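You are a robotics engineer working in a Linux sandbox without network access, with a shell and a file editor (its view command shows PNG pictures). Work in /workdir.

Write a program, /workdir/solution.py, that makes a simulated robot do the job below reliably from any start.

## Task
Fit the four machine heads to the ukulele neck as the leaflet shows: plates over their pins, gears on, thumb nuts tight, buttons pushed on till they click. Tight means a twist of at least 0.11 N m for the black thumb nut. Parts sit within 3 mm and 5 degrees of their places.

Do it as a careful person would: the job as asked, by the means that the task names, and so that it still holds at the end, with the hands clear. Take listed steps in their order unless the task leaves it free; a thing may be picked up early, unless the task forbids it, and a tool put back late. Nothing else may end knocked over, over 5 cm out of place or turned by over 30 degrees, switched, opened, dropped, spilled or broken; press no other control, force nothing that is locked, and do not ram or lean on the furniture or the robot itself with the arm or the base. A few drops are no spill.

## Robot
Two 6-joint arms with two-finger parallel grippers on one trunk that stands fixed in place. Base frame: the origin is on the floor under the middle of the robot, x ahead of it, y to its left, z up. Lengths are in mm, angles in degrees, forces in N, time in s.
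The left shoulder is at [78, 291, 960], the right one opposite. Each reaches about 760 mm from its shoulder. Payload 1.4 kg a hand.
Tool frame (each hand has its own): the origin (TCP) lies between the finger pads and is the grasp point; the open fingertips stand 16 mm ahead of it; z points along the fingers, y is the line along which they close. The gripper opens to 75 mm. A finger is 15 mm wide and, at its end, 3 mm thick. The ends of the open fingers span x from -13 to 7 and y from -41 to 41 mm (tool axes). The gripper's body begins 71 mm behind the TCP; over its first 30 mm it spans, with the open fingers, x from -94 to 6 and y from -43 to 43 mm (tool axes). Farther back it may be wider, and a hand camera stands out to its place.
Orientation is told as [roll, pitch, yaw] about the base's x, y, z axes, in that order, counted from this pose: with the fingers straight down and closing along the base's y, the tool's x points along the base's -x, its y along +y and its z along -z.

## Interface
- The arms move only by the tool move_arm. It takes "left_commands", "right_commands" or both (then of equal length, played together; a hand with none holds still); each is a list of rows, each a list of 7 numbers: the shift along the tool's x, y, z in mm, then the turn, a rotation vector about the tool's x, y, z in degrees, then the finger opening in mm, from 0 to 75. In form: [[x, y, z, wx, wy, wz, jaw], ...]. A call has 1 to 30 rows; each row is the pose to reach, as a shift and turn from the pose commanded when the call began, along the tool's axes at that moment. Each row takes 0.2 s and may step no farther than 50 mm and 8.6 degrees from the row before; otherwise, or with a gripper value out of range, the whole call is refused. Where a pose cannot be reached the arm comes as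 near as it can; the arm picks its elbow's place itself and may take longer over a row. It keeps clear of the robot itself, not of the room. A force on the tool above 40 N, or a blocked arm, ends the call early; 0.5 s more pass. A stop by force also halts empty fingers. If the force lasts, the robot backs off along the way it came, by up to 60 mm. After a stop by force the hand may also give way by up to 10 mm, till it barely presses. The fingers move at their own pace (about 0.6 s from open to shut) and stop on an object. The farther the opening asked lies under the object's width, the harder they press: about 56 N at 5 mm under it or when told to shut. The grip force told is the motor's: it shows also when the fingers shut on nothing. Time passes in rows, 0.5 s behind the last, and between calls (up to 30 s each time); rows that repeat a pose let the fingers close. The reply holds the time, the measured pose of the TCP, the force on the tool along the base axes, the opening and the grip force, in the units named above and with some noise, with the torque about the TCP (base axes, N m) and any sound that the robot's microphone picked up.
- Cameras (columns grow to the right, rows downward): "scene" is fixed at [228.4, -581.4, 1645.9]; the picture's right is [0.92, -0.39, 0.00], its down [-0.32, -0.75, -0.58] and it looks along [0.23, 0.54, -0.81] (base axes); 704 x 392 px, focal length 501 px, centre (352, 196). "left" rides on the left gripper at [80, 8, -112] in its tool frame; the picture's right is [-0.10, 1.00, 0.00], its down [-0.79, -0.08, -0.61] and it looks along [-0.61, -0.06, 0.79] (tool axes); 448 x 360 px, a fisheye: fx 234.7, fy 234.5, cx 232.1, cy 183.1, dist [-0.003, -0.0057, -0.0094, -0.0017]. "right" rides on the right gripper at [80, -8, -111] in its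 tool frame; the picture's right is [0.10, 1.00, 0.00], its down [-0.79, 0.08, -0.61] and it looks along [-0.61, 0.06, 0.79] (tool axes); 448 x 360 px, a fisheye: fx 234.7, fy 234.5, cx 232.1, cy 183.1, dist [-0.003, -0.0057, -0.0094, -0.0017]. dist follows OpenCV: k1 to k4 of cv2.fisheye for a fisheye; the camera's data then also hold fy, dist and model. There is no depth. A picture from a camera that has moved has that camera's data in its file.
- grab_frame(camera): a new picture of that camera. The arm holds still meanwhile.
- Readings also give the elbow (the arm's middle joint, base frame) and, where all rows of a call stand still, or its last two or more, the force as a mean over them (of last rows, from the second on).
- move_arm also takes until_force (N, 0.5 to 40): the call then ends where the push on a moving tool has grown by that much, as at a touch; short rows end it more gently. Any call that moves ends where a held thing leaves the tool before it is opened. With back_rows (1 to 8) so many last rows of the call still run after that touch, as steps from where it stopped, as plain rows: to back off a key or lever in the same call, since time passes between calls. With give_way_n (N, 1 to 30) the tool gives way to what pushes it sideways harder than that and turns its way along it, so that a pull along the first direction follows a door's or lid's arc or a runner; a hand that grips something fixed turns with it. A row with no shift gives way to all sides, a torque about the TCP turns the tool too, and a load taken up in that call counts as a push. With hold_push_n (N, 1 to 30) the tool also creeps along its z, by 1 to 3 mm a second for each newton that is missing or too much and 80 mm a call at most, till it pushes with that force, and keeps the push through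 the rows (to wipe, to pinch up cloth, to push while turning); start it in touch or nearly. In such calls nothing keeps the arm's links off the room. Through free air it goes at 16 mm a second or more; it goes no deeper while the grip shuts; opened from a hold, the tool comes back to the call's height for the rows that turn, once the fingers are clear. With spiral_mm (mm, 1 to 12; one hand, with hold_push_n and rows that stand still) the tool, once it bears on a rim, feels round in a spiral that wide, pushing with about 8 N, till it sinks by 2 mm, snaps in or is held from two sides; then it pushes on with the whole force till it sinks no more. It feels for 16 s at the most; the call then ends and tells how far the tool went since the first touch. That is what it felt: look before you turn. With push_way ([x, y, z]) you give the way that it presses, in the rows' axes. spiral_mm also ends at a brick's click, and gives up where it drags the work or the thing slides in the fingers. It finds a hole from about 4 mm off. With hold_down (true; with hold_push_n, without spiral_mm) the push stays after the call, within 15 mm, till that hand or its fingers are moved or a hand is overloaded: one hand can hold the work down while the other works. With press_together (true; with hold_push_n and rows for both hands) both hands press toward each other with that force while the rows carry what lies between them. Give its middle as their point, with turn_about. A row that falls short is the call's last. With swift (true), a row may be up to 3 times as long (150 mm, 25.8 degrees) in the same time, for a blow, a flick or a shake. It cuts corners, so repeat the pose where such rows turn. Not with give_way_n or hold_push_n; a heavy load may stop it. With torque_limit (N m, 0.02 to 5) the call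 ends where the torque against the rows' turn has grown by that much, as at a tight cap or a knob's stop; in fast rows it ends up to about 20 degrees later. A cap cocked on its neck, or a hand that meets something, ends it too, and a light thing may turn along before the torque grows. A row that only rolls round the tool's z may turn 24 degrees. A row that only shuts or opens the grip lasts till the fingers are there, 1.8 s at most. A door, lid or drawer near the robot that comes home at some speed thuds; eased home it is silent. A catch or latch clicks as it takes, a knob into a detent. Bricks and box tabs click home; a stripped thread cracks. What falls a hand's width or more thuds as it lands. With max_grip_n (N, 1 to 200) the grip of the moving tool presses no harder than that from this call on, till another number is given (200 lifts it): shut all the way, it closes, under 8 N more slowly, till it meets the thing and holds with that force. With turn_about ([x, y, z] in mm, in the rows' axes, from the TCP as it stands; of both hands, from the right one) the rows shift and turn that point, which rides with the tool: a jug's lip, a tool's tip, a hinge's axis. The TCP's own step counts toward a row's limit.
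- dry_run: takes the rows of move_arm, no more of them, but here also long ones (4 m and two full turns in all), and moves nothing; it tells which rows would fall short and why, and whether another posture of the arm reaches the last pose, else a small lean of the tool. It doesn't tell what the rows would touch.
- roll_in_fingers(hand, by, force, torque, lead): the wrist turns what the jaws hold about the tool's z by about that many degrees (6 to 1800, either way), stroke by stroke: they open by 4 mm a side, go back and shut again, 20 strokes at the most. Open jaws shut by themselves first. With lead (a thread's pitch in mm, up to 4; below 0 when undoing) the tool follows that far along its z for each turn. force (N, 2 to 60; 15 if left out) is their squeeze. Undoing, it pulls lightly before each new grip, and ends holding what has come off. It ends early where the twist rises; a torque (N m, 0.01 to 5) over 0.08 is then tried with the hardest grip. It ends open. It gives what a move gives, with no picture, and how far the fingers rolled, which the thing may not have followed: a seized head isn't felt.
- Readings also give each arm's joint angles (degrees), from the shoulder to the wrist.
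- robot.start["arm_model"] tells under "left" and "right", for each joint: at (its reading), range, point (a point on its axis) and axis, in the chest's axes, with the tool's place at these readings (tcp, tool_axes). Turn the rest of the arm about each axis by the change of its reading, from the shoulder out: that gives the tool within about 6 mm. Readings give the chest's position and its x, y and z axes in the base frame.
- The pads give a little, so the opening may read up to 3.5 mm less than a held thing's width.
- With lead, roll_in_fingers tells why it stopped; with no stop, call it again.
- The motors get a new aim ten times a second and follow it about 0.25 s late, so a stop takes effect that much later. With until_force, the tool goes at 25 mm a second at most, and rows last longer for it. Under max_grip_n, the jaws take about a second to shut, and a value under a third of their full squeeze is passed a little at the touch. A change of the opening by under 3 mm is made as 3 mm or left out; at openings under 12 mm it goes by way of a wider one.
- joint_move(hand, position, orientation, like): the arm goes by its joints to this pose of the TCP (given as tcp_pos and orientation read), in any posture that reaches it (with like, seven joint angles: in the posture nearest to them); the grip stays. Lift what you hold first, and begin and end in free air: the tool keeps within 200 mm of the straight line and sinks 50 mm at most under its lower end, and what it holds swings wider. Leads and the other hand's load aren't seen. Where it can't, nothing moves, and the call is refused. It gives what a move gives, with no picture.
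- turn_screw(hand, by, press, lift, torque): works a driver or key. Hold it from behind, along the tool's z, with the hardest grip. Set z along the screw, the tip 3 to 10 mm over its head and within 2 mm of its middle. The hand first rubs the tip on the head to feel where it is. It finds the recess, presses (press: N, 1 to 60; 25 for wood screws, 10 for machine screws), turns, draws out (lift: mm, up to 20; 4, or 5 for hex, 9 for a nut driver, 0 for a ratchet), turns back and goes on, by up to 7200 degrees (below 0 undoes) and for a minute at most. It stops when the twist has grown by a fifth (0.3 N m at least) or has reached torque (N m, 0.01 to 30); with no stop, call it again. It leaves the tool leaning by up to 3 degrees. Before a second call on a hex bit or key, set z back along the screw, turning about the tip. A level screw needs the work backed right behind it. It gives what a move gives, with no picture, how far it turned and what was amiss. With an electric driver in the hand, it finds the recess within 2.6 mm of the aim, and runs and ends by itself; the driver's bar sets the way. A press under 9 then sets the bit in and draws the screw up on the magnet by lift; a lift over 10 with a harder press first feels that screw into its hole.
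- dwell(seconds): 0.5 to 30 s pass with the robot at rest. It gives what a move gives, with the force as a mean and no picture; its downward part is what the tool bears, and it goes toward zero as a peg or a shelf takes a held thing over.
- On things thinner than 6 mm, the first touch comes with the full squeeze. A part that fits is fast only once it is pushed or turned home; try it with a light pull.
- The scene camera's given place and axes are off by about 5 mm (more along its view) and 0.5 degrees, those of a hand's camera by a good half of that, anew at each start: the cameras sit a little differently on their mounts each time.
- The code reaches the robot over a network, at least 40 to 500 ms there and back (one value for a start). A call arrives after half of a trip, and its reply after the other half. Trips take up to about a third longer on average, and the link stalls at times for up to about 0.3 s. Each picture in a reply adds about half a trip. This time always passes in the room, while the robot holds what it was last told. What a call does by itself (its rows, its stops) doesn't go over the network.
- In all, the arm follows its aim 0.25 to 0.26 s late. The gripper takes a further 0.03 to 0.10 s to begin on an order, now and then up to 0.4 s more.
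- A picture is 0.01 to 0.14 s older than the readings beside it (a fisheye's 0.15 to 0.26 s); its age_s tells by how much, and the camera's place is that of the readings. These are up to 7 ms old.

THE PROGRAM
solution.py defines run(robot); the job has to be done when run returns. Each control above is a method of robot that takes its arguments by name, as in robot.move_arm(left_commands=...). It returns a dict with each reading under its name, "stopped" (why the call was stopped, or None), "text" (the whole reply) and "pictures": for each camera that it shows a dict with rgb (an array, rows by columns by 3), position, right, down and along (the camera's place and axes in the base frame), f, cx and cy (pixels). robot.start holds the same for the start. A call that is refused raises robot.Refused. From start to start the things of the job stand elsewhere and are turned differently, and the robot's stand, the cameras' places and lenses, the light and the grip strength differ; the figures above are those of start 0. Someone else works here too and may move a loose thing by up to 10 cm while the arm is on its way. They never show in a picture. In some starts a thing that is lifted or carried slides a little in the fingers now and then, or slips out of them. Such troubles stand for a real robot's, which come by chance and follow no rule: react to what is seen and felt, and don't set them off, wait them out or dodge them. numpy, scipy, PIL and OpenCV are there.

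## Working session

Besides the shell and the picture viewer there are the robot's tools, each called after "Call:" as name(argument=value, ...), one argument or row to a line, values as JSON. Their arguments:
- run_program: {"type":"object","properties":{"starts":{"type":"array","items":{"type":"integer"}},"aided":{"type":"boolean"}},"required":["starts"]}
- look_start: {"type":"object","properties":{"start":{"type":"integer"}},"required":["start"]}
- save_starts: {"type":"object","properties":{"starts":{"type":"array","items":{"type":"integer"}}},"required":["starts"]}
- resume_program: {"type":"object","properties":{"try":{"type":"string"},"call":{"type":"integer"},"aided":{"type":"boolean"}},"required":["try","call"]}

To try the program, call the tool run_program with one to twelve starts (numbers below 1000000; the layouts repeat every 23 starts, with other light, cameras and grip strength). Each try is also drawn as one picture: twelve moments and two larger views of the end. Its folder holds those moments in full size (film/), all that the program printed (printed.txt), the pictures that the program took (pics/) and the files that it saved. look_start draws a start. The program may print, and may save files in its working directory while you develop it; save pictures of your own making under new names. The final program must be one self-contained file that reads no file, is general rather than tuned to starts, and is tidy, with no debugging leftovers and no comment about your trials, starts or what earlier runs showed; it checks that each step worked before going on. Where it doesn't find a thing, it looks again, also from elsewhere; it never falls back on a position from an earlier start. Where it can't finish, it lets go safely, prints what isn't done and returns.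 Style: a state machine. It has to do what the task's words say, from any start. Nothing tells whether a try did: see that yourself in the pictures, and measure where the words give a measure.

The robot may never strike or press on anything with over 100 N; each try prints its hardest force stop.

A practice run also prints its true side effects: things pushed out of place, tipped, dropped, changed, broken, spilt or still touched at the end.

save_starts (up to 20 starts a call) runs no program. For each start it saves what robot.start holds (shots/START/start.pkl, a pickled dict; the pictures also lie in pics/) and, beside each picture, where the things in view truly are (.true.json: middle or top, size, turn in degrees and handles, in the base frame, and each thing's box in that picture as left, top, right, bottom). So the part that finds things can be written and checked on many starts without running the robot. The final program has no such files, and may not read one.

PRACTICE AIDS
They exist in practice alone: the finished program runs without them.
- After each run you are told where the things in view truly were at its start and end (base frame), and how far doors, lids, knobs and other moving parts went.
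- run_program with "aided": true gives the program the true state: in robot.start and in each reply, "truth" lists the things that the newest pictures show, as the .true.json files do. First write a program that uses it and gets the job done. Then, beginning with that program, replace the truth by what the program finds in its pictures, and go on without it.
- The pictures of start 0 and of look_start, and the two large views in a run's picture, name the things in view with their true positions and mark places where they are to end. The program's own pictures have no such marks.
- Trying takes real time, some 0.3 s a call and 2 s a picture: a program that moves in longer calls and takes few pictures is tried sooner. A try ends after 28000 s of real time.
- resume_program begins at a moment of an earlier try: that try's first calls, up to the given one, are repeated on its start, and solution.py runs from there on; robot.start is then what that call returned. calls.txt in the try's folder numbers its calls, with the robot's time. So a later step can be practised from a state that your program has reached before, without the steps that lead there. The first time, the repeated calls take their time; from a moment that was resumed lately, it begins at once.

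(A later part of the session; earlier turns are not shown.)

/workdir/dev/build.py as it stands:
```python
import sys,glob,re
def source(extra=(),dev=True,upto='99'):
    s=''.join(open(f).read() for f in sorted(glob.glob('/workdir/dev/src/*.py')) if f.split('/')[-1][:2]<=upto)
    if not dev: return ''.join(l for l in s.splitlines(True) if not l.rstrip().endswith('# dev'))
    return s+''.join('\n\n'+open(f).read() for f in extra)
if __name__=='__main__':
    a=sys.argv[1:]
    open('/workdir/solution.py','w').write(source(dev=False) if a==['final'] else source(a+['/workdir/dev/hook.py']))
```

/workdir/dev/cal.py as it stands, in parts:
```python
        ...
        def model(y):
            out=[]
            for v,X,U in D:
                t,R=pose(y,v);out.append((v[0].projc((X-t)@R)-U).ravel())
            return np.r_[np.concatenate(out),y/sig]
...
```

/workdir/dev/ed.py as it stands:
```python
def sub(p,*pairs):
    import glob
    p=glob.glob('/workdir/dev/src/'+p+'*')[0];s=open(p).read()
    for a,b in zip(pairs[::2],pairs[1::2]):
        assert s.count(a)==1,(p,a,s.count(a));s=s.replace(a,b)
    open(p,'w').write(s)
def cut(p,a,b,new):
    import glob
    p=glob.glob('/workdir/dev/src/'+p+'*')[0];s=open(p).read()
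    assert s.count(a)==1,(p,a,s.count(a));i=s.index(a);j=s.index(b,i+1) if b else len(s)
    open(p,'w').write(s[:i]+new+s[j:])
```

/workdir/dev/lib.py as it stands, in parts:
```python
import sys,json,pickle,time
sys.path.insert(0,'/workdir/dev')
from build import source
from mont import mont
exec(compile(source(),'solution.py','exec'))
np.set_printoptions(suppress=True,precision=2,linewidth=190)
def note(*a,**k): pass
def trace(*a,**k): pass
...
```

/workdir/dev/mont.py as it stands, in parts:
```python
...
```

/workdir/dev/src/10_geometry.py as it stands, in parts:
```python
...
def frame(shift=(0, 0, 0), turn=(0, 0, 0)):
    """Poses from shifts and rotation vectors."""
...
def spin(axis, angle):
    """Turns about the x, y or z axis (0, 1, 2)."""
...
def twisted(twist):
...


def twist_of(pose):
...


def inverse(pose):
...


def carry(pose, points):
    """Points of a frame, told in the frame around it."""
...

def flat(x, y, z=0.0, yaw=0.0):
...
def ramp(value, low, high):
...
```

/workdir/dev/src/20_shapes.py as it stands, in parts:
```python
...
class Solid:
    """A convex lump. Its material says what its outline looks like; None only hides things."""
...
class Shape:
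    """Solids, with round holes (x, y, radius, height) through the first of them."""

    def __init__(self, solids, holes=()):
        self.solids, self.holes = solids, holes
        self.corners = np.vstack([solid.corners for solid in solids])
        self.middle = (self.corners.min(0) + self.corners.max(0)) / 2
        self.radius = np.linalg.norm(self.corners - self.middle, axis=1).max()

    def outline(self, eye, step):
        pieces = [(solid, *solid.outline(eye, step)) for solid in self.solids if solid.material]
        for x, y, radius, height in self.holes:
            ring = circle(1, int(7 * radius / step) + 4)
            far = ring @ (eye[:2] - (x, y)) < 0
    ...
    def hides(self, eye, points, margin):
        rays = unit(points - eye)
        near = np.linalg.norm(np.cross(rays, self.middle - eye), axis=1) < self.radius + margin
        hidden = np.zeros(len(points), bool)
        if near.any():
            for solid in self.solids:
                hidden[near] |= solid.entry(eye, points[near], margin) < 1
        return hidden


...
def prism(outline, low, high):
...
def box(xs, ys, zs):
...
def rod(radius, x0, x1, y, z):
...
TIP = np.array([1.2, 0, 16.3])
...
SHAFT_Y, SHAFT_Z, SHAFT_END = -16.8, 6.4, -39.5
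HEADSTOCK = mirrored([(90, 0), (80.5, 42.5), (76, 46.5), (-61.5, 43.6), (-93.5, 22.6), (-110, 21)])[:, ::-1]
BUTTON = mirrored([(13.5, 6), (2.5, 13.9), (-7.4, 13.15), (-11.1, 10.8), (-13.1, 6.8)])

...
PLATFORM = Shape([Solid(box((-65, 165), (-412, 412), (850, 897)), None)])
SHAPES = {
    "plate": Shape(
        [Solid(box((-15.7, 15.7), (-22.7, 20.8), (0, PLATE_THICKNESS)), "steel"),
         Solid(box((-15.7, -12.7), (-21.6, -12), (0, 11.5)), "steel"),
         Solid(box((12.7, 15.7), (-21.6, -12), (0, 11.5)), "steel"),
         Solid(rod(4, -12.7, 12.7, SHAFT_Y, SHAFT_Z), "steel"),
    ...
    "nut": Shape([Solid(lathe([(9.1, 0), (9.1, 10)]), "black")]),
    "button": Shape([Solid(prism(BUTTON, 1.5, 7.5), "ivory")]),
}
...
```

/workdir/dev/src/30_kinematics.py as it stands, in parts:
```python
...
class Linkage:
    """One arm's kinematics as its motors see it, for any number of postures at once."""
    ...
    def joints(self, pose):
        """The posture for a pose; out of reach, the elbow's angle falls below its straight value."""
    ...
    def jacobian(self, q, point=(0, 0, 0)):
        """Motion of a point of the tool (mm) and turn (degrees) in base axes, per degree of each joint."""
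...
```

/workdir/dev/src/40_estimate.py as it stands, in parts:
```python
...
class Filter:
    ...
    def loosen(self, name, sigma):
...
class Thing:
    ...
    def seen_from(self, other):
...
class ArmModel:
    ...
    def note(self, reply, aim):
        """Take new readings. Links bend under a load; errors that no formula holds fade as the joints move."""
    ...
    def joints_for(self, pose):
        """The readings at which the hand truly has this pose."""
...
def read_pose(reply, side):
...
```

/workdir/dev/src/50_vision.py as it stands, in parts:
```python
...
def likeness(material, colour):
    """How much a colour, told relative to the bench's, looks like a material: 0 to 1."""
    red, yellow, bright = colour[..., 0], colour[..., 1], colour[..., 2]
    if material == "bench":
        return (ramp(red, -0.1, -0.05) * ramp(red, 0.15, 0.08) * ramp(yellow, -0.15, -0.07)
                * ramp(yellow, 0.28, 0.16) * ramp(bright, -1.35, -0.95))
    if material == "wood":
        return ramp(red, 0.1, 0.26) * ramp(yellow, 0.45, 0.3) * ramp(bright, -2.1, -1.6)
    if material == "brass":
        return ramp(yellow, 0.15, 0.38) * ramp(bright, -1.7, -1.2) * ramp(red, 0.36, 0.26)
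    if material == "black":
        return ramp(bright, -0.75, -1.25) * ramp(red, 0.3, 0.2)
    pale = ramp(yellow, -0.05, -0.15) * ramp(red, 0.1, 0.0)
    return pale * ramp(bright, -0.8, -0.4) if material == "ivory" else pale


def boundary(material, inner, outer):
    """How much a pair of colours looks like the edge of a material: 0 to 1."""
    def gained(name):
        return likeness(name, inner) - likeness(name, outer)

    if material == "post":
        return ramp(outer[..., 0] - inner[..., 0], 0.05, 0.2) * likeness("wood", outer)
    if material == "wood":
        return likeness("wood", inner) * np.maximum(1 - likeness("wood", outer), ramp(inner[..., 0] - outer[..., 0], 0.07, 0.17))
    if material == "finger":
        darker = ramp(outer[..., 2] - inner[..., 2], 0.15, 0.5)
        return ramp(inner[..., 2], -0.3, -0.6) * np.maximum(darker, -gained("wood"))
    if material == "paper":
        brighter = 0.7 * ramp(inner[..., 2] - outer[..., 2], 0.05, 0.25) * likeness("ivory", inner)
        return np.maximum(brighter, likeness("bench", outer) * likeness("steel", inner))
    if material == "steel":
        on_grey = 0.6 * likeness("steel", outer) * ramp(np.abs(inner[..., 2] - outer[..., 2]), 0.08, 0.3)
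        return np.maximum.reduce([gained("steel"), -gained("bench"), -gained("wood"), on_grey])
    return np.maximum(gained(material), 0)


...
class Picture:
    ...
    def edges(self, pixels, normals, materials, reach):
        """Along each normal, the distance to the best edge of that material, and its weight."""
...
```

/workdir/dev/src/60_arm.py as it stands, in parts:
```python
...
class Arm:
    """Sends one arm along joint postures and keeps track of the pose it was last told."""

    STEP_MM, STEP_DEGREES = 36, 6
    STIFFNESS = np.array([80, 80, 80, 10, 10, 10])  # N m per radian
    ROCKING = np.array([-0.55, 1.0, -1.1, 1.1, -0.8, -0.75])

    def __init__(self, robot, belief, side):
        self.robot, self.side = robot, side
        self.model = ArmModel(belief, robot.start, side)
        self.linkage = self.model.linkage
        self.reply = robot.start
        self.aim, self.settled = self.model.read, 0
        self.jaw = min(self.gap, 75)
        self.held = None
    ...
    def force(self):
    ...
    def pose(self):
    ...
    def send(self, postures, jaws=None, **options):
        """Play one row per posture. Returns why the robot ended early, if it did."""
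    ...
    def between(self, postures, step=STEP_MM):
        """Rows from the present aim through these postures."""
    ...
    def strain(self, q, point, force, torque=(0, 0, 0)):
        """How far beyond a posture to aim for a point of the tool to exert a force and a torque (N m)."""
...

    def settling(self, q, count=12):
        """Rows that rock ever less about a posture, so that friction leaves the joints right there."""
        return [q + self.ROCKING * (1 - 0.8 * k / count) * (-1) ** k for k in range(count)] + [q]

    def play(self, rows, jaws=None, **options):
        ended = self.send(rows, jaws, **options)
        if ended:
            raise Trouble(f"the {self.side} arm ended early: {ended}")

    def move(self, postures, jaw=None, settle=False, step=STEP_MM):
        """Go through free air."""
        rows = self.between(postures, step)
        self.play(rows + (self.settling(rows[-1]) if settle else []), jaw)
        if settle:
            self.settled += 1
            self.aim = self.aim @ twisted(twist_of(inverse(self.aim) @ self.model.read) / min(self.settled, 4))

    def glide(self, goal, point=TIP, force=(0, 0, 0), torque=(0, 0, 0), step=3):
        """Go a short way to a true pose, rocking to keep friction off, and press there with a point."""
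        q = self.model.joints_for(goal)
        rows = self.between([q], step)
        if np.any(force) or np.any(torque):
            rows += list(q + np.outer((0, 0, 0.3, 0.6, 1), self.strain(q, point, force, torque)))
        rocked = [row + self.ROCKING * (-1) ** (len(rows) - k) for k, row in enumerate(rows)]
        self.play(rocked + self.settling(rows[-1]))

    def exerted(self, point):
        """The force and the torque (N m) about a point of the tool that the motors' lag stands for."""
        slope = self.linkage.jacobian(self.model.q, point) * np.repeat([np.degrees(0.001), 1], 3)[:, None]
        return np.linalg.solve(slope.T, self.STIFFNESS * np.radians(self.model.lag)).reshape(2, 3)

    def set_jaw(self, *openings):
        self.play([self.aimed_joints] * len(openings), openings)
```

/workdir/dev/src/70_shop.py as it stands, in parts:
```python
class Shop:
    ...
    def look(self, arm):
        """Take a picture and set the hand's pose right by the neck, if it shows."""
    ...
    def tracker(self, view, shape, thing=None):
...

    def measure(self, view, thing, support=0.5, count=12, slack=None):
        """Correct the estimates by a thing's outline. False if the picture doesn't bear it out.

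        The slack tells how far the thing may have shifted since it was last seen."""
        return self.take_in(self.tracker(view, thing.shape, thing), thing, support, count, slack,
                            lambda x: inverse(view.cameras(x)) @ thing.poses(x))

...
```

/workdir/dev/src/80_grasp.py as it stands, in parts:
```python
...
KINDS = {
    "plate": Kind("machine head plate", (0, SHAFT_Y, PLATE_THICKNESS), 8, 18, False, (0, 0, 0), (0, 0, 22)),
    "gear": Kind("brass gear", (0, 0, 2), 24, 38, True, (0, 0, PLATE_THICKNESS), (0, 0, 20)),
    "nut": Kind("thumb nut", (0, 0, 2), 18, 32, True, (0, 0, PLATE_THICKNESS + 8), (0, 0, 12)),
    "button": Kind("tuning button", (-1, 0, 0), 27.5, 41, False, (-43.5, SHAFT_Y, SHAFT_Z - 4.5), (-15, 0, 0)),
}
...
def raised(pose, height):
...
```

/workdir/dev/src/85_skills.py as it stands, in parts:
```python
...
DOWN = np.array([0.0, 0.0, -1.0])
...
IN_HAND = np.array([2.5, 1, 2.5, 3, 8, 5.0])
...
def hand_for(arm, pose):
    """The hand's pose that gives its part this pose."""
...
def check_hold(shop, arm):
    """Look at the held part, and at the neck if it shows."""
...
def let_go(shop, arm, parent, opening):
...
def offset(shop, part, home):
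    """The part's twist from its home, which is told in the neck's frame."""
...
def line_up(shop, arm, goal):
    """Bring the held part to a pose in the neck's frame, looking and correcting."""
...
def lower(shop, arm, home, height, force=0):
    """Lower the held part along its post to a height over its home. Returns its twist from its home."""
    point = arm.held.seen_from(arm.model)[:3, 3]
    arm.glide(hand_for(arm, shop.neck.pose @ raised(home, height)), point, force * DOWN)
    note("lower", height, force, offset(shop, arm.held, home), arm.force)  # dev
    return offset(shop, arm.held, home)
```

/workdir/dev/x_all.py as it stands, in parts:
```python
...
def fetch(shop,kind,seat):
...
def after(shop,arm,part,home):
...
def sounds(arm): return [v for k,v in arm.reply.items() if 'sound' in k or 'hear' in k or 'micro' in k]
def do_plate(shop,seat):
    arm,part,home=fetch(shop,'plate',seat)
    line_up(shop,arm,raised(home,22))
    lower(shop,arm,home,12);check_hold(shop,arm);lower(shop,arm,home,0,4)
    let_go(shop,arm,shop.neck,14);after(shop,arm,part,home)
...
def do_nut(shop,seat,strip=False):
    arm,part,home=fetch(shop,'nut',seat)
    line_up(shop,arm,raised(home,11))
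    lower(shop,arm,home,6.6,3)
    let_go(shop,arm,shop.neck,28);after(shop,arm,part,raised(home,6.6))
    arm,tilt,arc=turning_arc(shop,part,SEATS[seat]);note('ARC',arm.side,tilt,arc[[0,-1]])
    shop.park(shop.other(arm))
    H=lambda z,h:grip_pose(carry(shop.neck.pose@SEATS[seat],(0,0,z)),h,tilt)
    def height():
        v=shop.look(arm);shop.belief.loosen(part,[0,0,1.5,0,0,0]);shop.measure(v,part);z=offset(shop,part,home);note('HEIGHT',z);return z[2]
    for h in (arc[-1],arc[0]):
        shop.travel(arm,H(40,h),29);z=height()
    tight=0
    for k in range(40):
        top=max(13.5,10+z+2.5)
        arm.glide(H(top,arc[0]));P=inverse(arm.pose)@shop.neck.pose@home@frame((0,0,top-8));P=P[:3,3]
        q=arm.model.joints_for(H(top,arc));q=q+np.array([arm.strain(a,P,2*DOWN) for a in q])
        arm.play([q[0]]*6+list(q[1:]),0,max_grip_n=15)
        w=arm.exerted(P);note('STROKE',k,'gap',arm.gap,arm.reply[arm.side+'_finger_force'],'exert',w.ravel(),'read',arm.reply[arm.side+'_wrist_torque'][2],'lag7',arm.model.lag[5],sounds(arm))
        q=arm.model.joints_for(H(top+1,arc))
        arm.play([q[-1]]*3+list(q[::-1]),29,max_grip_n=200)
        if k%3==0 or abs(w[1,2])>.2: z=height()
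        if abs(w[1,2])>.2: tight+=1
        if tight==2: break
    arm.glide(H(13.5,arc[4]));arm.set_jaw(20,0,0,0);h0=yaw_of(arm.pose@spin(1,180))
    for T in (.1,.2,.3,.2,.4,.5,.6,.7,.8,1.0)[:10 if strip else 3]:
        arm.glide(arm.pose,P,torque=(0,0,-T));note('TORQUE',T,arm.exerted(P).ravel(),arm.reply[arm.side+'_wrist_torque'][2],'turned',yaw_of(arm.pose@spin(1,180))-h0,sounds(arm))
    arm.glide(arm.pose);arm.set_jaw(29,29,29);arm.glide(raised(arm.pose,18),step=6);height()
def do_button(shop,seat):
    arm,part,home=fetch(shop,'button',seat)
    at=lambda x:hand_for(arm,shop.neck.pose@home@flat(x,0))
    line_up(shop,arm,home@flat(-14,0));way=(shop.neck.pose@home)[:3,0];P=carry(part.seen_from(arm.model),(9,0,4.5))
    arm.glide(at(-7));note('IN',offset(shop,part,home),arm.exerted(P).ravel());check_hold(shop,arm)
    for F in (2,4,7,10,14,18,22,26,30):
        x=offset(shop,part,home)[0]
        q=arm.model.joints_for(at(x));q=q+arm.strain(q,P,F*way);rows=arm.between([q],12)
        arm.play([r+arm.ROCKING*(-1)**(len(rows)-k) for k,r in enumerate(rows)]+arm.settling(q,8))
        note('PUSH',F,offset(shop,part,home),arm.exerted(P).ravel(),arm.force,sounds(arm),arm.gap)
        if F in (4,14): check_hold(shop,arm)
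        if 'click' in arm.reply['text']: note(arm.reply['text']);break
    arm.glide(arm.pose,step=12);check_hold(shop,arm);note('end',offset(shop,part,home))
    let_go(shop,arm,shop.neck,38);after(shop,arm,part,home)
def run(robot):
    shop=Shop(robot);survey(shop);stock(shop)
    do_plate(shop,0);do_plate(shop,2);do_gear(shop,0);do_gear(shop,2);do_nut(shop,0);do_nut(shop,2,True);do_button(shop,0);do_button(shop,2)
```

```bash
cd /workdir && python3 - <<'E'
import pickle,glob,numpy as np
np.set_printoptions(suppress=True,precision=2,linewidth=200)
D=pickle.load(open(sorted(glob.glob('runs/*/D.pkl'))[-1],'rb'))
for n in dict.fromkeys(d[2] for d in D):
    print(n,*[np.sqrt(np.mean([d[5]**2 for d in D if d[2]==n and d[3]==k],0)) for k in range(4)],'lag',np.mean([d[4] for d in D if d[2]==n],0),np.std([d[4] for d in D if d[2]==n],0))
E
```

```text
w8 [0.59 0.46 1.55] [0.54 0.38 1.25] [0.44 0.26 1.21] [0.44 0.38 1.1 ] lag [-0.02  0.05  0.1  -0.13  0.06 -0.  ] [0.05 0.11 0.27 0.22 0.11 0.12]
w16 [0.64 0.43 0.99] [0.68 0.16 0.95] [0.68 0.59 1.32] [0.84 0.35 1.08] lag [-0.03  0.04  0.11 -0.14 -0.01 -0.03] [0.05 0.13 0.25 0.17 0.12 0.13]
u12 [0.31 0.66 1.52] [0.68 0.66 1.27] [0.85 0.52 1.68] [0.43 0.74 0.8 ] lag [-0.02  0.05  0.14 -0.11  0.04 -0.02] [0.06 0.14 0.3  0.22 0.09 0.1 ]
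geo16 [0.63 0.45 1.36] [0.76 0.64 1.81] [0.69 0.45 0.79] [0.65 0.66 0.84] lag [-0.04  0.08  0.05 -0.08  0.03 -0.04] [0.06 0.14 0.31 0.22 0.1  0.11]
slow [0.76 0.5  2.15] [0.65 0.76 1.1 ] [0.64 0.57 1.47] [0.54 0.56 0.96] lag [-0.01  0.    0.32 -0.28  0.14  0.05] [0.06 0.21 0.45 0.3  0.14 0.13]
same [0.55 0.47 1.23] [0.58 0.89 1.59] [1.22 0.47 1.62] [1.25 0.86 1.57] lag [-0.04  0.03  0.01  0.07  0.04  0.02] [0.08 0.15 0.28 0.24 0.11 0.13]
big [0.72 0.53 1.42] [0.96 0.6  2.2 ] [0.81 0.43 1.74] [1.08 0.73 2.45] lag [-0.04  0.06 -0.    0.01  0.04 -0.05] [0.08 0.13 0.32 0.27 0.1  0.12]
```

View /workdir/out/m.png

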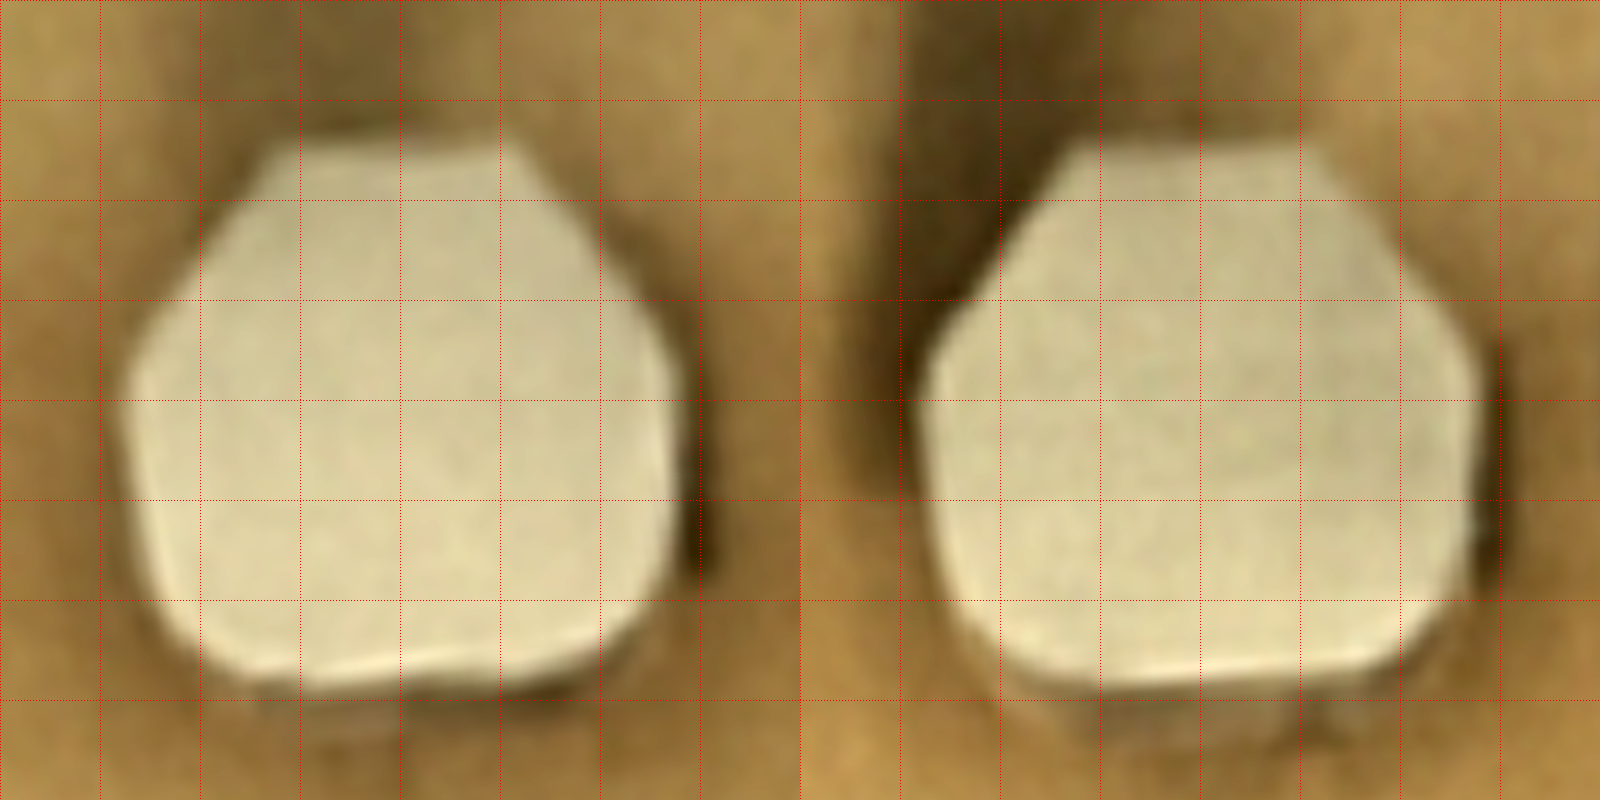

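```bash
cd /workdir && cat > dev/t4.py <<'E'
from lib import *
for run in ('010_start16','010_start3'):
    s,L=pickle.load(open(f'runs/{run}/log.pkl','rb'));K=Linkage(s,'right')
    out=[]
    for tag,qs,r in L:
        q=K.joints(read_pose(r,'right'));out.append((tag,np.array(qs)[-1],q,len(qs)))
    a=out[0][1];a=np.delete(a,2) if len(a)==7 else a
    R=[(t,(np.delete(c,2) if len(c)==7 else c)-q,n) for t,c,q,n in out]
    ramp_=np.array([l for t,l,n in R if t=='ramp'])
    print(run);print(ramp_[4:38:1].T.round(2)[1:4])
    print([ (t,n,l.round(2).tolist()) for t,l,n in R[99:123:4]] if 0 else '')
    W=[(R[i-1][1],R[i][1]) for i in range(len(R)) if R[i][0]=='wait' and R[i-1][0]=='rand']
    for x,y in W[:6]: print(x,y)
E
python3 dev/t4.py
```

```text
Traceback (most recent call last):
  File "/workdir/dev/t4.py", line 3, in <module>
    s,L=pickle.load(open(f'runs/{run}/log.pkl','rb'));K=Linkage(s,'right')
                    ~~~~^^^^^^^^^^^^^^^^^^^^^^^^^^^^
FileNotFoundError: [Errno 2] No such file or directory: 'runs/010_start16/log.pkl'
```

```bash
cd /workdir && ls runs/01[01]*; sed -i "s/('010_start16','010_start3')/[f.split('\/')[1] for f in __import__('glob').glob('runs\/01[01]*\/log.pkl')]/" dev/t4.py; python3 dev/t4.py
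```

```text
runs/010_start16:
calls.txt
film
film.png
pics
printed.txt
solution.py

runs/010_start3:
calls.txt
film
film.png
pics
printed.txt
solution.py

runs/011_start3:
calls.txt
film
film.png
log.pkl
pics
printed.txt
solution.py
011_start3
[[ 0.39  0.46  0.34  0.21  0.29  0.32  0.14  0.28  0.37  0.26  0.17  0.11 -0.09 -0.16 -0.25 -0.2  -0.37 -0.5  -0.27 -0.49 -0.5  -0.48 -0.58 -0.56 -0.48 -0.58 -0.51 -0.51 -0.28 -0.33 -0.46
  -0.27 -0.32 -0.16]
 [-0.21 -0.18 -0.    0.14  0.03  0.18  0.17  0.07 -0.2  -0.22 -0.26 -0.16 -0.02  0.06 -0.01  0.13  0.05 -0.01 -0.04  0.41  0.23  0.13  0.03  0.19 -0.02  0.03  0.01  0.16  0.12  0.02  0.23
  -0.09 -0.12 -0.03]
 [ 0.39  0.56  0.24 -0.12  0.2   0.24 -0.07  0.09  0.34  0.09  0.02 -0.01 -0.26 -0.2  -0.22 -0.17 -0.21 -0.31 -0.16 -0.56 -0.47 -0.29 -0.39 -0.42 -0.08 -0.19 -0.11 -0.23 -0.09 -0.17 -0.37
   0.01 -0.1   0.04]]

[ 0.14  0.43  0.41  0.1  -0.07  0.13] [0.2  0.4  0.37 0.14 0.11 0.27]
[-0.28 -0.49 -0.63 -0.2  -0.22 -0.02] [-0.13 -0.5  -0.52 -0.16 -0.16  0.04]
[0.15 0.55 0.18 0.4  0.1  0.25] [0.11 0.36 0.15 0.18 0.1  0.25]
[-0.25 -0.69 -0.27 -0.28 -0.29 -0.09] [-0.23 -0.66  0.07 -0.34 -0.34 -0.11]
[0.42 0.54 0.11 0.6  0.36 0.53] [0.35 0.52 0.17 0.51 0.25 0.45]
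[-0.18 -0.75 -0.1  -0.45 -0.17 -0.12] [-0.17 -0.76 -0.06 -0.48 -0.16 -0.11]
```

```bash
cd /workdir
python3 - <<'E'
import sys; sys.path.insert(0,'dev')
from ed import *
sub('20','[(13.5, 6), (2.5, 13.9), (-7.4, 13.15), (-11.1, 10.8), (-13.1, 6.8)]','[(13.5, 6.1), (1.8, 13.4), (-1, 13.5), (-8, 12.4), (-11.2, 10.3), (-13, 7), (-13.5, 3)]',
 '"button": Shape([Solid(prism(BUTTON, 1.5, 7.5), "ivory")]),','"button": Shape([Solid(prism(BUTTON, 8.7, 8.9), "ivory")], bulk=[Solid(prism(BUTTON, 0, 8.9), None)]),',
 '(-21.6, -12), (0, 11.5)), "steel"),\n         Solid(box((12.7','(-21.6, -12), (0, 12.3)), "steel"),\n         Solid(box((12.7','(-21.6, -12), (0, 11.5))','(-21.6, -12), (0, 12.3))',
 '''    """Solids, with round holes (x, y, radius, height) through the first of them."""

    def __init__(self, solids, holes=()):
        self.solids, self.holes = solids, holes
        self.corners = np.vstack([solid.corners for solid in solids])''','''    """Solids, with round holes (x, y, radius, height) through the first, and bulk that has no clear edges."""

    def __init__(self, solids, holes=(), bulk=()):
        self.solids, self.holes, self.body = solids, holes, [*solids, *bulk]
        self.corners = np.vstack([solid.corners for solid in self.body])''','''            for solid in self.solids:
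                hidden[near]''','''            for solid in self.body:
                hidden[near]''','''SHAPES = {''','''SHAFT = Shape([Solid(rod(2.3, SHAFT_END, -15.7, SHAFT_Y, SHAFT_Z), "steel"), Solid(box((-15.7, -12.7), (-21.6, -12), (0, 12.3)), None)])
SHAPES = {''')
sub('50','''    return np.maximum(gained(material), 0)''','''    darker = outer[..., 2] - inner[..., 2]
    if material == "black":
        return np.maximum(gained("black"), likeness("black", inner) * ramp(darker, 0.15, 0.5))
    if material == "ivory":
        return np.maximum(gained("ivory"), 0.7 * likeness("ivory", inner) * ramp(np.abs(darker), 0.05, 0.2))
    return np.maximum(gained(material), 0)''','''    darker = outer[..., 2] - inner[..., 2]
    if material == "black"''','''    if material == "black"''','''    if material == "post":''','''    darker = outer[..., 2] - inner[..., 2]
    if material == "post":''','''        darker = ramp(outer[..., 2] - inner[..., 2], 0.15, 0.5)
        return ramp(inner[..., 2], -0.3, -0.6) * np.maximum(darker, -gained("wood"))''','''        return ramp(inner[..., 2], -0.3, -0.6) * np.maximum(ramp(darker, 0.15, 0.5), -gained("wood"))''',
 'ramp(inner[..., 2] - outer[..., 2], 0.05, 0.25)','ramp(-darker, 0.05, 0.25)','ramp(np.abs(inner[..., 2] - outer[..., 2]), 0.08, 0.3)','ramp(np.abs(darker), 0.08, 0.3)')
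sub('60','''    ROCKING = np.array([-0.55, 1.0, -1.1, 1.1, -0.8, -0.75])
''','')
cut('60','    def settling','    def play','''    def rocked(self, rows, point=TIP, count=9):
        """The rows with a rocking about a point of the tool that dies away at the last of them.

        It moves every joint beyond its friction, which so leaves the joints where they are aimed."""
        slope = self.linkage.jacobian(self.model.q if len(rows) > 1 else rows[0], point)
        turn = np.r_[0, 0, 0, carry(spin(2, rows[-1][0]), (0.95, 0.85, 0.5))]
        swing = np.linalg.solve(slope.T @ slope + 0.01 * np.eye(6), slope.T @ turn)
        rows = list(rows) + [rows[-1]] * count
        return [row + swing * min(left / count, 1) * (-1) ** left for left, row in zip(range(len(rows))[::-1], rows)]

''')
cut('60','    def move(self','    def set_jaw','''    def move(self, postures, jaw=None, settle=False, step=STEP_MM):
        """Go through free air."""
        rows = self.between(postures, step)
        self.play(rows + (self.rocked(rows[-1:]) if settle else []), jaw)
        if settle:
            self.settled += 1
            self.aim = self.aim @ twisted(twist_of(inverse(self.aim) @ self.model.read) / min(self.settled, 10))

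    def glide(self, goal, point=TIP, force=(0, 0, 0), torque=(0, 0, 0), step=3):
        """Go a short way to a true pose and press there with a point of the tool."""
        q = self.model.joints_for(goal)
        rows = self.between([q], step)
        if np.any(force) or np.any(torque):
            rows += list(q + np.outer((0, 0, 0.3, 0.6, 1), self.strain(q, point, force, torque)))
        self.play(self.rocked(rows, point))

    def seek(self, goal, point, force, reach, phase=0):
        """Press lightly with a point of the tool while it circles ever wider across the force."""
        across = np.linalg.svd(force[None])[2][1:]
        shares = np.r_[np.sqrt(np.arange(19) / 18), 0]
        angles = phase + 0.8 * np.arange(20)
        shifts = reach * shares[:, None] * np.c_[np.cos(angles), np.sin(angles)] @ across
        q = self.model.joints_for(frame(shifts) @ goal)
        q += self.strain(q[0], point, force)
        self.play(self.rocked(self.between(q[:1], 6) + list(q), point))

''')
sub('60','slope = self.linkage.jacobian(self.model.q if len(rows) > 1 else rows[0], point)','slope = self.linkage.jacobian(rows[0], point)')
sub('70','''    def measure(self, view, thing, support=0.5, count=12, slack=None):''','''    def measure(self, view, thing, support=0.5, count=12, slack=None, shape=None):''','self.tracker(view, thing.shape, thing), thing','self.tracker(view, shape or thing.shape, thing), thing')
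sub('85','''    point = arm.held.seen_from(arm.model)[:3, 3]
    arm.glide(hand_for(arm, shop.neck.pose @ raised(home, height)), point, force * DOWN)
''','''    point = arm.held.seen_from(arm.model)[:3, 3]
    arm.glide(hand_for(arm, shop.neck.pose @ raised(home, height)), point, force * DOWN)
''')
s=open('dev/x_nut.py').read()
i=s.index('def do_plate');j=s.index('    arm,tilt,arc=turning_arc')
s=s[:i]+'''def sink(shop,arm,home,z,tol,F=2.5):
    off=lower(shop,arm,home,z,F)
    for k in range(3):
        if off[2]<z+tol: return
        check_hold(shop,arm);off=offset(shop,arm.held,home)
        arm.seek(hand_for(arm,shop.neck.pose@raised(home,max(z,off[2]-1))),arm.held.seen_from(arm.model)[:3,3],2*DOWN,2,2*k)
        note('SEEK',offset(shop,arm.held,home));off=lower(shop,arm,home,z,F)
def do_plate(shop,seat):
    arm,part,home=fetch(shop,'plate',seat);PL[seat]=part
    line_up(shop,arm,raised(home,22))
    sink(shop,arm,home,13,2.5,0);check_hold(shop,arm);sink(shop,arm,home,0,1.3,4)
    let_go(shop,arm,shop.neck,14);after(shop,arm,part,home)
PL={}
def do_gear(shop,seat):
    arm,part,home=fetch(shop,'gear',seat)
    line_up(shop,arm,raised(home,20))
    sink(shop,arm,home,11,2.5,0);sink(shop,arm,home,5,1.8,3)
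    let_go(shop,arm,shop.neck,34);after(shop,arm,part,home)
def do_nut(shop,seat,strip=False):
    arm,part,home=fetch(shop,'nut',seat)
    line_up(shop,arm,raised(home,11))
    sink(shop,arm,home,6.2,.8,3)
    let_go(shop,arm,shop.neck,28);after(shop,arm,part,raised(home,6.4))
'''+s[j:]
s=s.replace("top=max(13.5,10+z+2.5)","top=13.5").replace("P=inverse(arm.pose)@shop.neck.pose@home@frame((0,0,top-8))","P=inverse(arm.pose)@shop.neck.pose@home@frame((0,0,7))")
s=s.replace("w=arm.exerted(P);note('STROKE',k,'gap',arm.gap,arm.reply[arm.side+'_finger_force'],'exert',w.ravel(),'read',arm.reply[arm.side+'_wrist_torque'][2],","w=arm.reply[arm.side+'_wrist_torque'][2];note('STROKE',k,'gap',arm.gap,arm.reply[arm.side+'_finger_force'],arm.force,'read',arm.reply[arm.side+'_wrist_torque'],").replace("abs(w[1,2])>.2","abs(w)>.1").replace("k%3==0","k%5==0")
s=s.replace("arm.exerted(P).ravel(),arm.reply[arm.side+'_wrist_torque'][2]","arm.model.lag[5],arm.reply[arm.side+'_wrist_torque']")
i=s.index('def do_button');j=s.index('def run')
s=s[:i]+'''def do_button(shop,seat):
    arm,part,home=fetch(shop,'button',seat);plate=PL[seat]
    def sight():
        v=shop.look(arm);shop.measure(v,part,.4,10,IN_HAND);shop.measure(v,plate,.35);shop.measure(v,plate,.4,shape=SHAFT)
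        h=plate.seen_from(shop.neck)@frame(KINDS['button'].home);note('SHAFT',twist_of(inverse(home0)@h),'off',offset(shop,part,h));return h
    home0=home;shop.belief.loosen(plate,[.5,.5,0,0,0,2]);home=sight()
    at=lambda x:hand_for(arm,shop.neck.pose@home@flat(x,0))
    arm.glide(at(-15));home=sight();way=(shop.neck.pose@home)[:3,0];P=carry(part.seen_from(arm.model),(13.5,0,4.5))
    for k in range(8):
        arm.glide(at(-9),P,1.2*way);note('IN',offset(shop,part,home),arm.force)
        if offset(shop,part,home)[0]>-7: break
        arm.seek(at(-9),P,1.5*way,2+.3*k,2*k);note('SEEK',offset(shop,part,home),arm.force)
        if offset(shop,part,home)[0]>-7: break
        home=sight();arm.glide(at(-13))
    else: return
    for F in (4,8,12,16,20,25,30,35):
        x=offset(shop,part,home)[0]
        q=arm.model.joints_for(at(x));s=arm.strain(q,P,F*way);n=int(np.abs(s).max()/6)+2
        rows=list(q+np.outer(np.r_[np.linspace(0,1,n+1)[1:],1,1,1,np.linspace(1,2/F,n+1)[1:]],s))
        e=arm.send(arm.between(rows[:1])+rows[1:]);txt=arm.reply['text'];snd=sounds(arm)
        note('PUSH',F,offset(shop,part,home),arm.force,snd,arm.gap,e)
        arm.glide(at(offset(shop,part,home)[0]),P,2*way);note('   then',offset(shop,part,home),sounds(arm))
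        if F in (4,16): sight()
        if 'click' in txt: note(txt[-300:]);break
    sight();arm.glide(at(0),P,-3*way);note('pull',offset(shop,part,home));arm.glide(arm.pose)
    let_go(shop,arm,shop.neck,38);after(shop,arm,part,home)
'''+s[j:]
open('dev/x_nut.py','w').write(s)
E
cat dev/x_fit.py dev/x_nut.py > dev/x_all.py; python3 dev/build.py dev/x_all.py && python3 dev/t1.py 013_start5
```

```text
replay: call 28: grab_frame but was move_arm 28
013_start5 time 14.57075309753418 bench 738.0072588313552
   gear 1.0 [-10.93  -1.92] ;   gear 1.0 [-9.09 -2.13] ;   nut 1.0 [-10.4   -1.45] ;   nut 1.0 FALSE [603. -63.];   button 1.0 [-11.23  -2.63] -5;   button 1.0 [-12.32  -2.32] -104;   button 1.0 [-10.92  -2.47] 0;   button 1.0 [-11.78  -2.58] -127;   nut 0.96 FALSE [392. 287.];   nut 0.92 [-10.24  -1.95] ;   nut 0.88 [-12.34  -2.45] ;   gear 0.88 [-10.51  -2.12] ;   plate 0.85 [-10.82  -3.31] 1;   plate 0.8 [-11.06  -1.26] 0;   plate 0.77 [-11.74  -0.71] 2;   gear 0.77 [-10.1  -2.7] ;   plate 0.75 [-10.4   -0.74] 0;   nut 0.73 FALSE [494. 393.];   button 0.64 FALSE [ 121. -201.];   button 0.63 FALSE [495. 231.];   button 0.61 FALSE [442. 230.];   button 0.59 FALSE [443. 289.];   button 0.55 FALSE [497. 285.];   nut 0.31 FALSE [574.  22.];   plate 0.3 FALSE [167. 160.];
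```

Call:
run_program(
  starts=[16],
)

```text
start 16: the program crashed; ended at 270 s after 85 calls; force stops 0; side effects: none; picture: runs/018_start16/film.png
truly, at the start (base frame, mm): machine head middle [363.0, -50.0, 746.0], turned -76.0 degrees; brass gear middle [251.0, -148.0, 744.0], turned -23.0 degrees; machine head middle [326.0, -129.0, 746.0], turned -92.0 degrees; brass gear middle [362.0, 30.0, 744.0], turned 28.0 degrees; machine head middle [269.0, -256.0, 746.0], turned -70.0 degrees; machine head middle [323.0, -339.0, 746.0], turned -66.0 degrees; brass gear middle [314.0, 179.0, 744.0], turned -84.0 degrees; black thumb nut middle [520.0, 162.0, 745.0], turned -112.0 degrees; tuning button middle [264.0, 141.0, 744.0], turned -50.0 degrees; black thumb nut middle [387.0, 144.0, 745.0], turned -149.0 degrees; tuning button middle [246.0, 82.0, 744.0], turned -130.0 degrees; black thumb nut middle [387.0, -232.0, 745.0], turned -15.0 degrees; tuning button middle [299.0, -19.0, 744.0], turned -92.0 degrees; black thumb nut middle [320.0, 100.0, 745.0], turned 127.0 degrees; tuning button middle [277.0, -73.0, 744.0], turned -84.0 degrees; lamp jewel middle [302.0, 230.0, 751.0], turned -90.0 degrees
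truly, at the end (base frame, mm): machine head middle [363.0, -50.0, 746.0], turned -76.0 degrees; brass gear middle [251.0, -148.0, 744.0], turned -23.0 degrees; machine head middle [410.0, -7.0, 797.0], turned -90.0 degrees; brass gear middle [362.0, 30.0, 744.0], turned 28.0 degrees; machine head middle [269.0, -256.0, 746.0], turned -70.0 degrees; machine head middle [323.0, -339.0, 746.0], turned -66.0 degrees; brass gear middle [314.0, 179.0, 744.0], turned -84.0 degrees; tuning button middle [264.0, 141.0, 744.0], turned -50.0 degrees; black thumb nut middle [387.0, 144.0, 745.0], turned -149.0 degrees; tuning button middle [246.0, 82.0, 744.0], turned -130.0 degrees; black thumb nut middle [387.0, -232.0, 745.0], turned -15.0 degrees; tuning button middle [299.0, -19.0, 744.0], turned -92.0 degrees; black thumb nut middle [320.0, 100.0, 745.0], turned 127.0 degrees; tuning button middle [277.0, -73.0, 744.0], turned -84.0 degrees; machine head leaflet middle [623.0, -130.0, 873.0], turned -84.0 degrees; amplifier knob middle [406.0, 230.0, 748.0], turned -140.0 degrees
cpu 35
Traceback (most recent call last):
  File "solution.py", line 1743, in run
    try: _run(_Rec(robot))
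         ~~~~^^^^^^^^^^^^^
  File "solution.py", line 1715, in run
    do_plate(shop,0);do_plate(shop,2);do_gear(shop,0);do_gear(shop,2);do_nut(shop,0);do_nut(shop,2,True);do_button(shop,0);do_button(shop,2)
                     ~~~~~~~~^^^^^^^^
  File "solution.py", line 1649, in do_plate
    arm,part,home=fetch(shop,'plate',seat);PL[seat]=part
                  ~~~~~^^^^^^^^^^^^^^^^^^^
  File "solution.py", line 1614, in fetch
    pick(shop,part,P.grasp)
    ~~~~^^^^^^^^^^^^^^^^^^^
  File "solution.py", line 1497, in pick
    touch_down(shop, arm, raised(grasp.pose(part.kind, part.pose), level - kind.pinch[2]), level)
    ~~~~~~~~~~^^^^^^^^^^^^^^^^^^^^^^^^^^^^^^^^^^^^^^^^^^^^^^^^^^^^^^^^^^^^^^^^^^^^^^^^^^^^^^^^^^^
  File "solution.py", line 1481, in touch_down
    arm.glide(pose, toe, 2.5 * DOWN)
    ~~~~~~~~~^^^^^^^^^^^^^^^^^^^^^^^
  File "solution.py", line 812, in glide
    self.play(self.rocked(rows, point))
    ~~~~~~~~~^^^^^^^^^^^^^^^^^^^^^^^^^^
  File "solution.py", line 796, in play
    raise Trouble(f"the {self.side} arm ended early: {ended}")
<run_path>.Trouble: the left arm ended early: left hand out of reach, approached as far as the arm can
```

```bash
cd /workdir && awk '/PLAN/{f=1} f' $(ls -d runs/* | tail -1)/notes.txt | grep -v "see .* ok\|touch\|pick off\|\] gap\|line up True" | cut -c1-150 | head -150
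```

```text
[55 t=162] PLAN plate 0 [ 327.09 -130.3   743.14] right 0.0 10.0 True 4.85 [425.72  -7.64 786.8 ] -0.63
[73 t=236] lower 13 0 [-0.61 -0.58 11.44 -0.21  0.11 -0.02] [ 1.  -0.3 -1. ]
[75 t=241] lower 0 4 [ 0.51 -1.43 -0.78 -0.13 -0.12 -0.23] [-0.1  0.   3.9]
[78 t=246] AFTER plate True [ 0.02 -0.35 -0.1   0.04  0.4  -0.79]
[78 t=246] PLAN plate 2 [365.43 -51.34 743.11] left 180.0 10.0 True 17.96 [471.44  -7.3  786.8 ] 179.49
```

```bash
cd /workdir; wc -l dev/src/*.py dev/*.py; ls runs | tail -5
```

```text
    18 dev/src/00_head.py
    77 dev/src/10_geometry.py
   145 dev/src/20_shapes.py
    70 dev/src/30_kinematics.py
   171 dev/src/40_estimate.py
   228 dev/src/50_vision.py
   116 dev/src/60_arm.py
   107 dev/src/65_room.py
   165 dev/src/70_shop.py
    77 dev/src/73_parts.py
   146 dev/src/75_survey.py
   127 dev/src/80_grasp.py
   121 dev/src/85_skills.py
    24 dev/src/87_nut.py
   105 dev/base.py
     8 dev/build.py
    74 dev/cal.py
    11 dev/ed.py
    16 dev/fake.py
   110 dev/geo.py
    29 dev/hook.py
    19 dev/lib.py
    17 dev/mont.py
    35 dev/replay.py
    15 dev/t1.py
    15 dev/t2.py
    37 dev/t3.py
    13 dev/t4.py
    11 dev/v.py
   121 dev/x_all.py
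    26 dev/x_dith.py
    45 dev/x_fit.py
    76 dev/x_nut.py
    19 dev/x_push.py
    25 dev/x_servo.py
    24 dev/x_survey.py
  2443 total
014_start16
015_start16
016_start16
017_start3
018_start16
```

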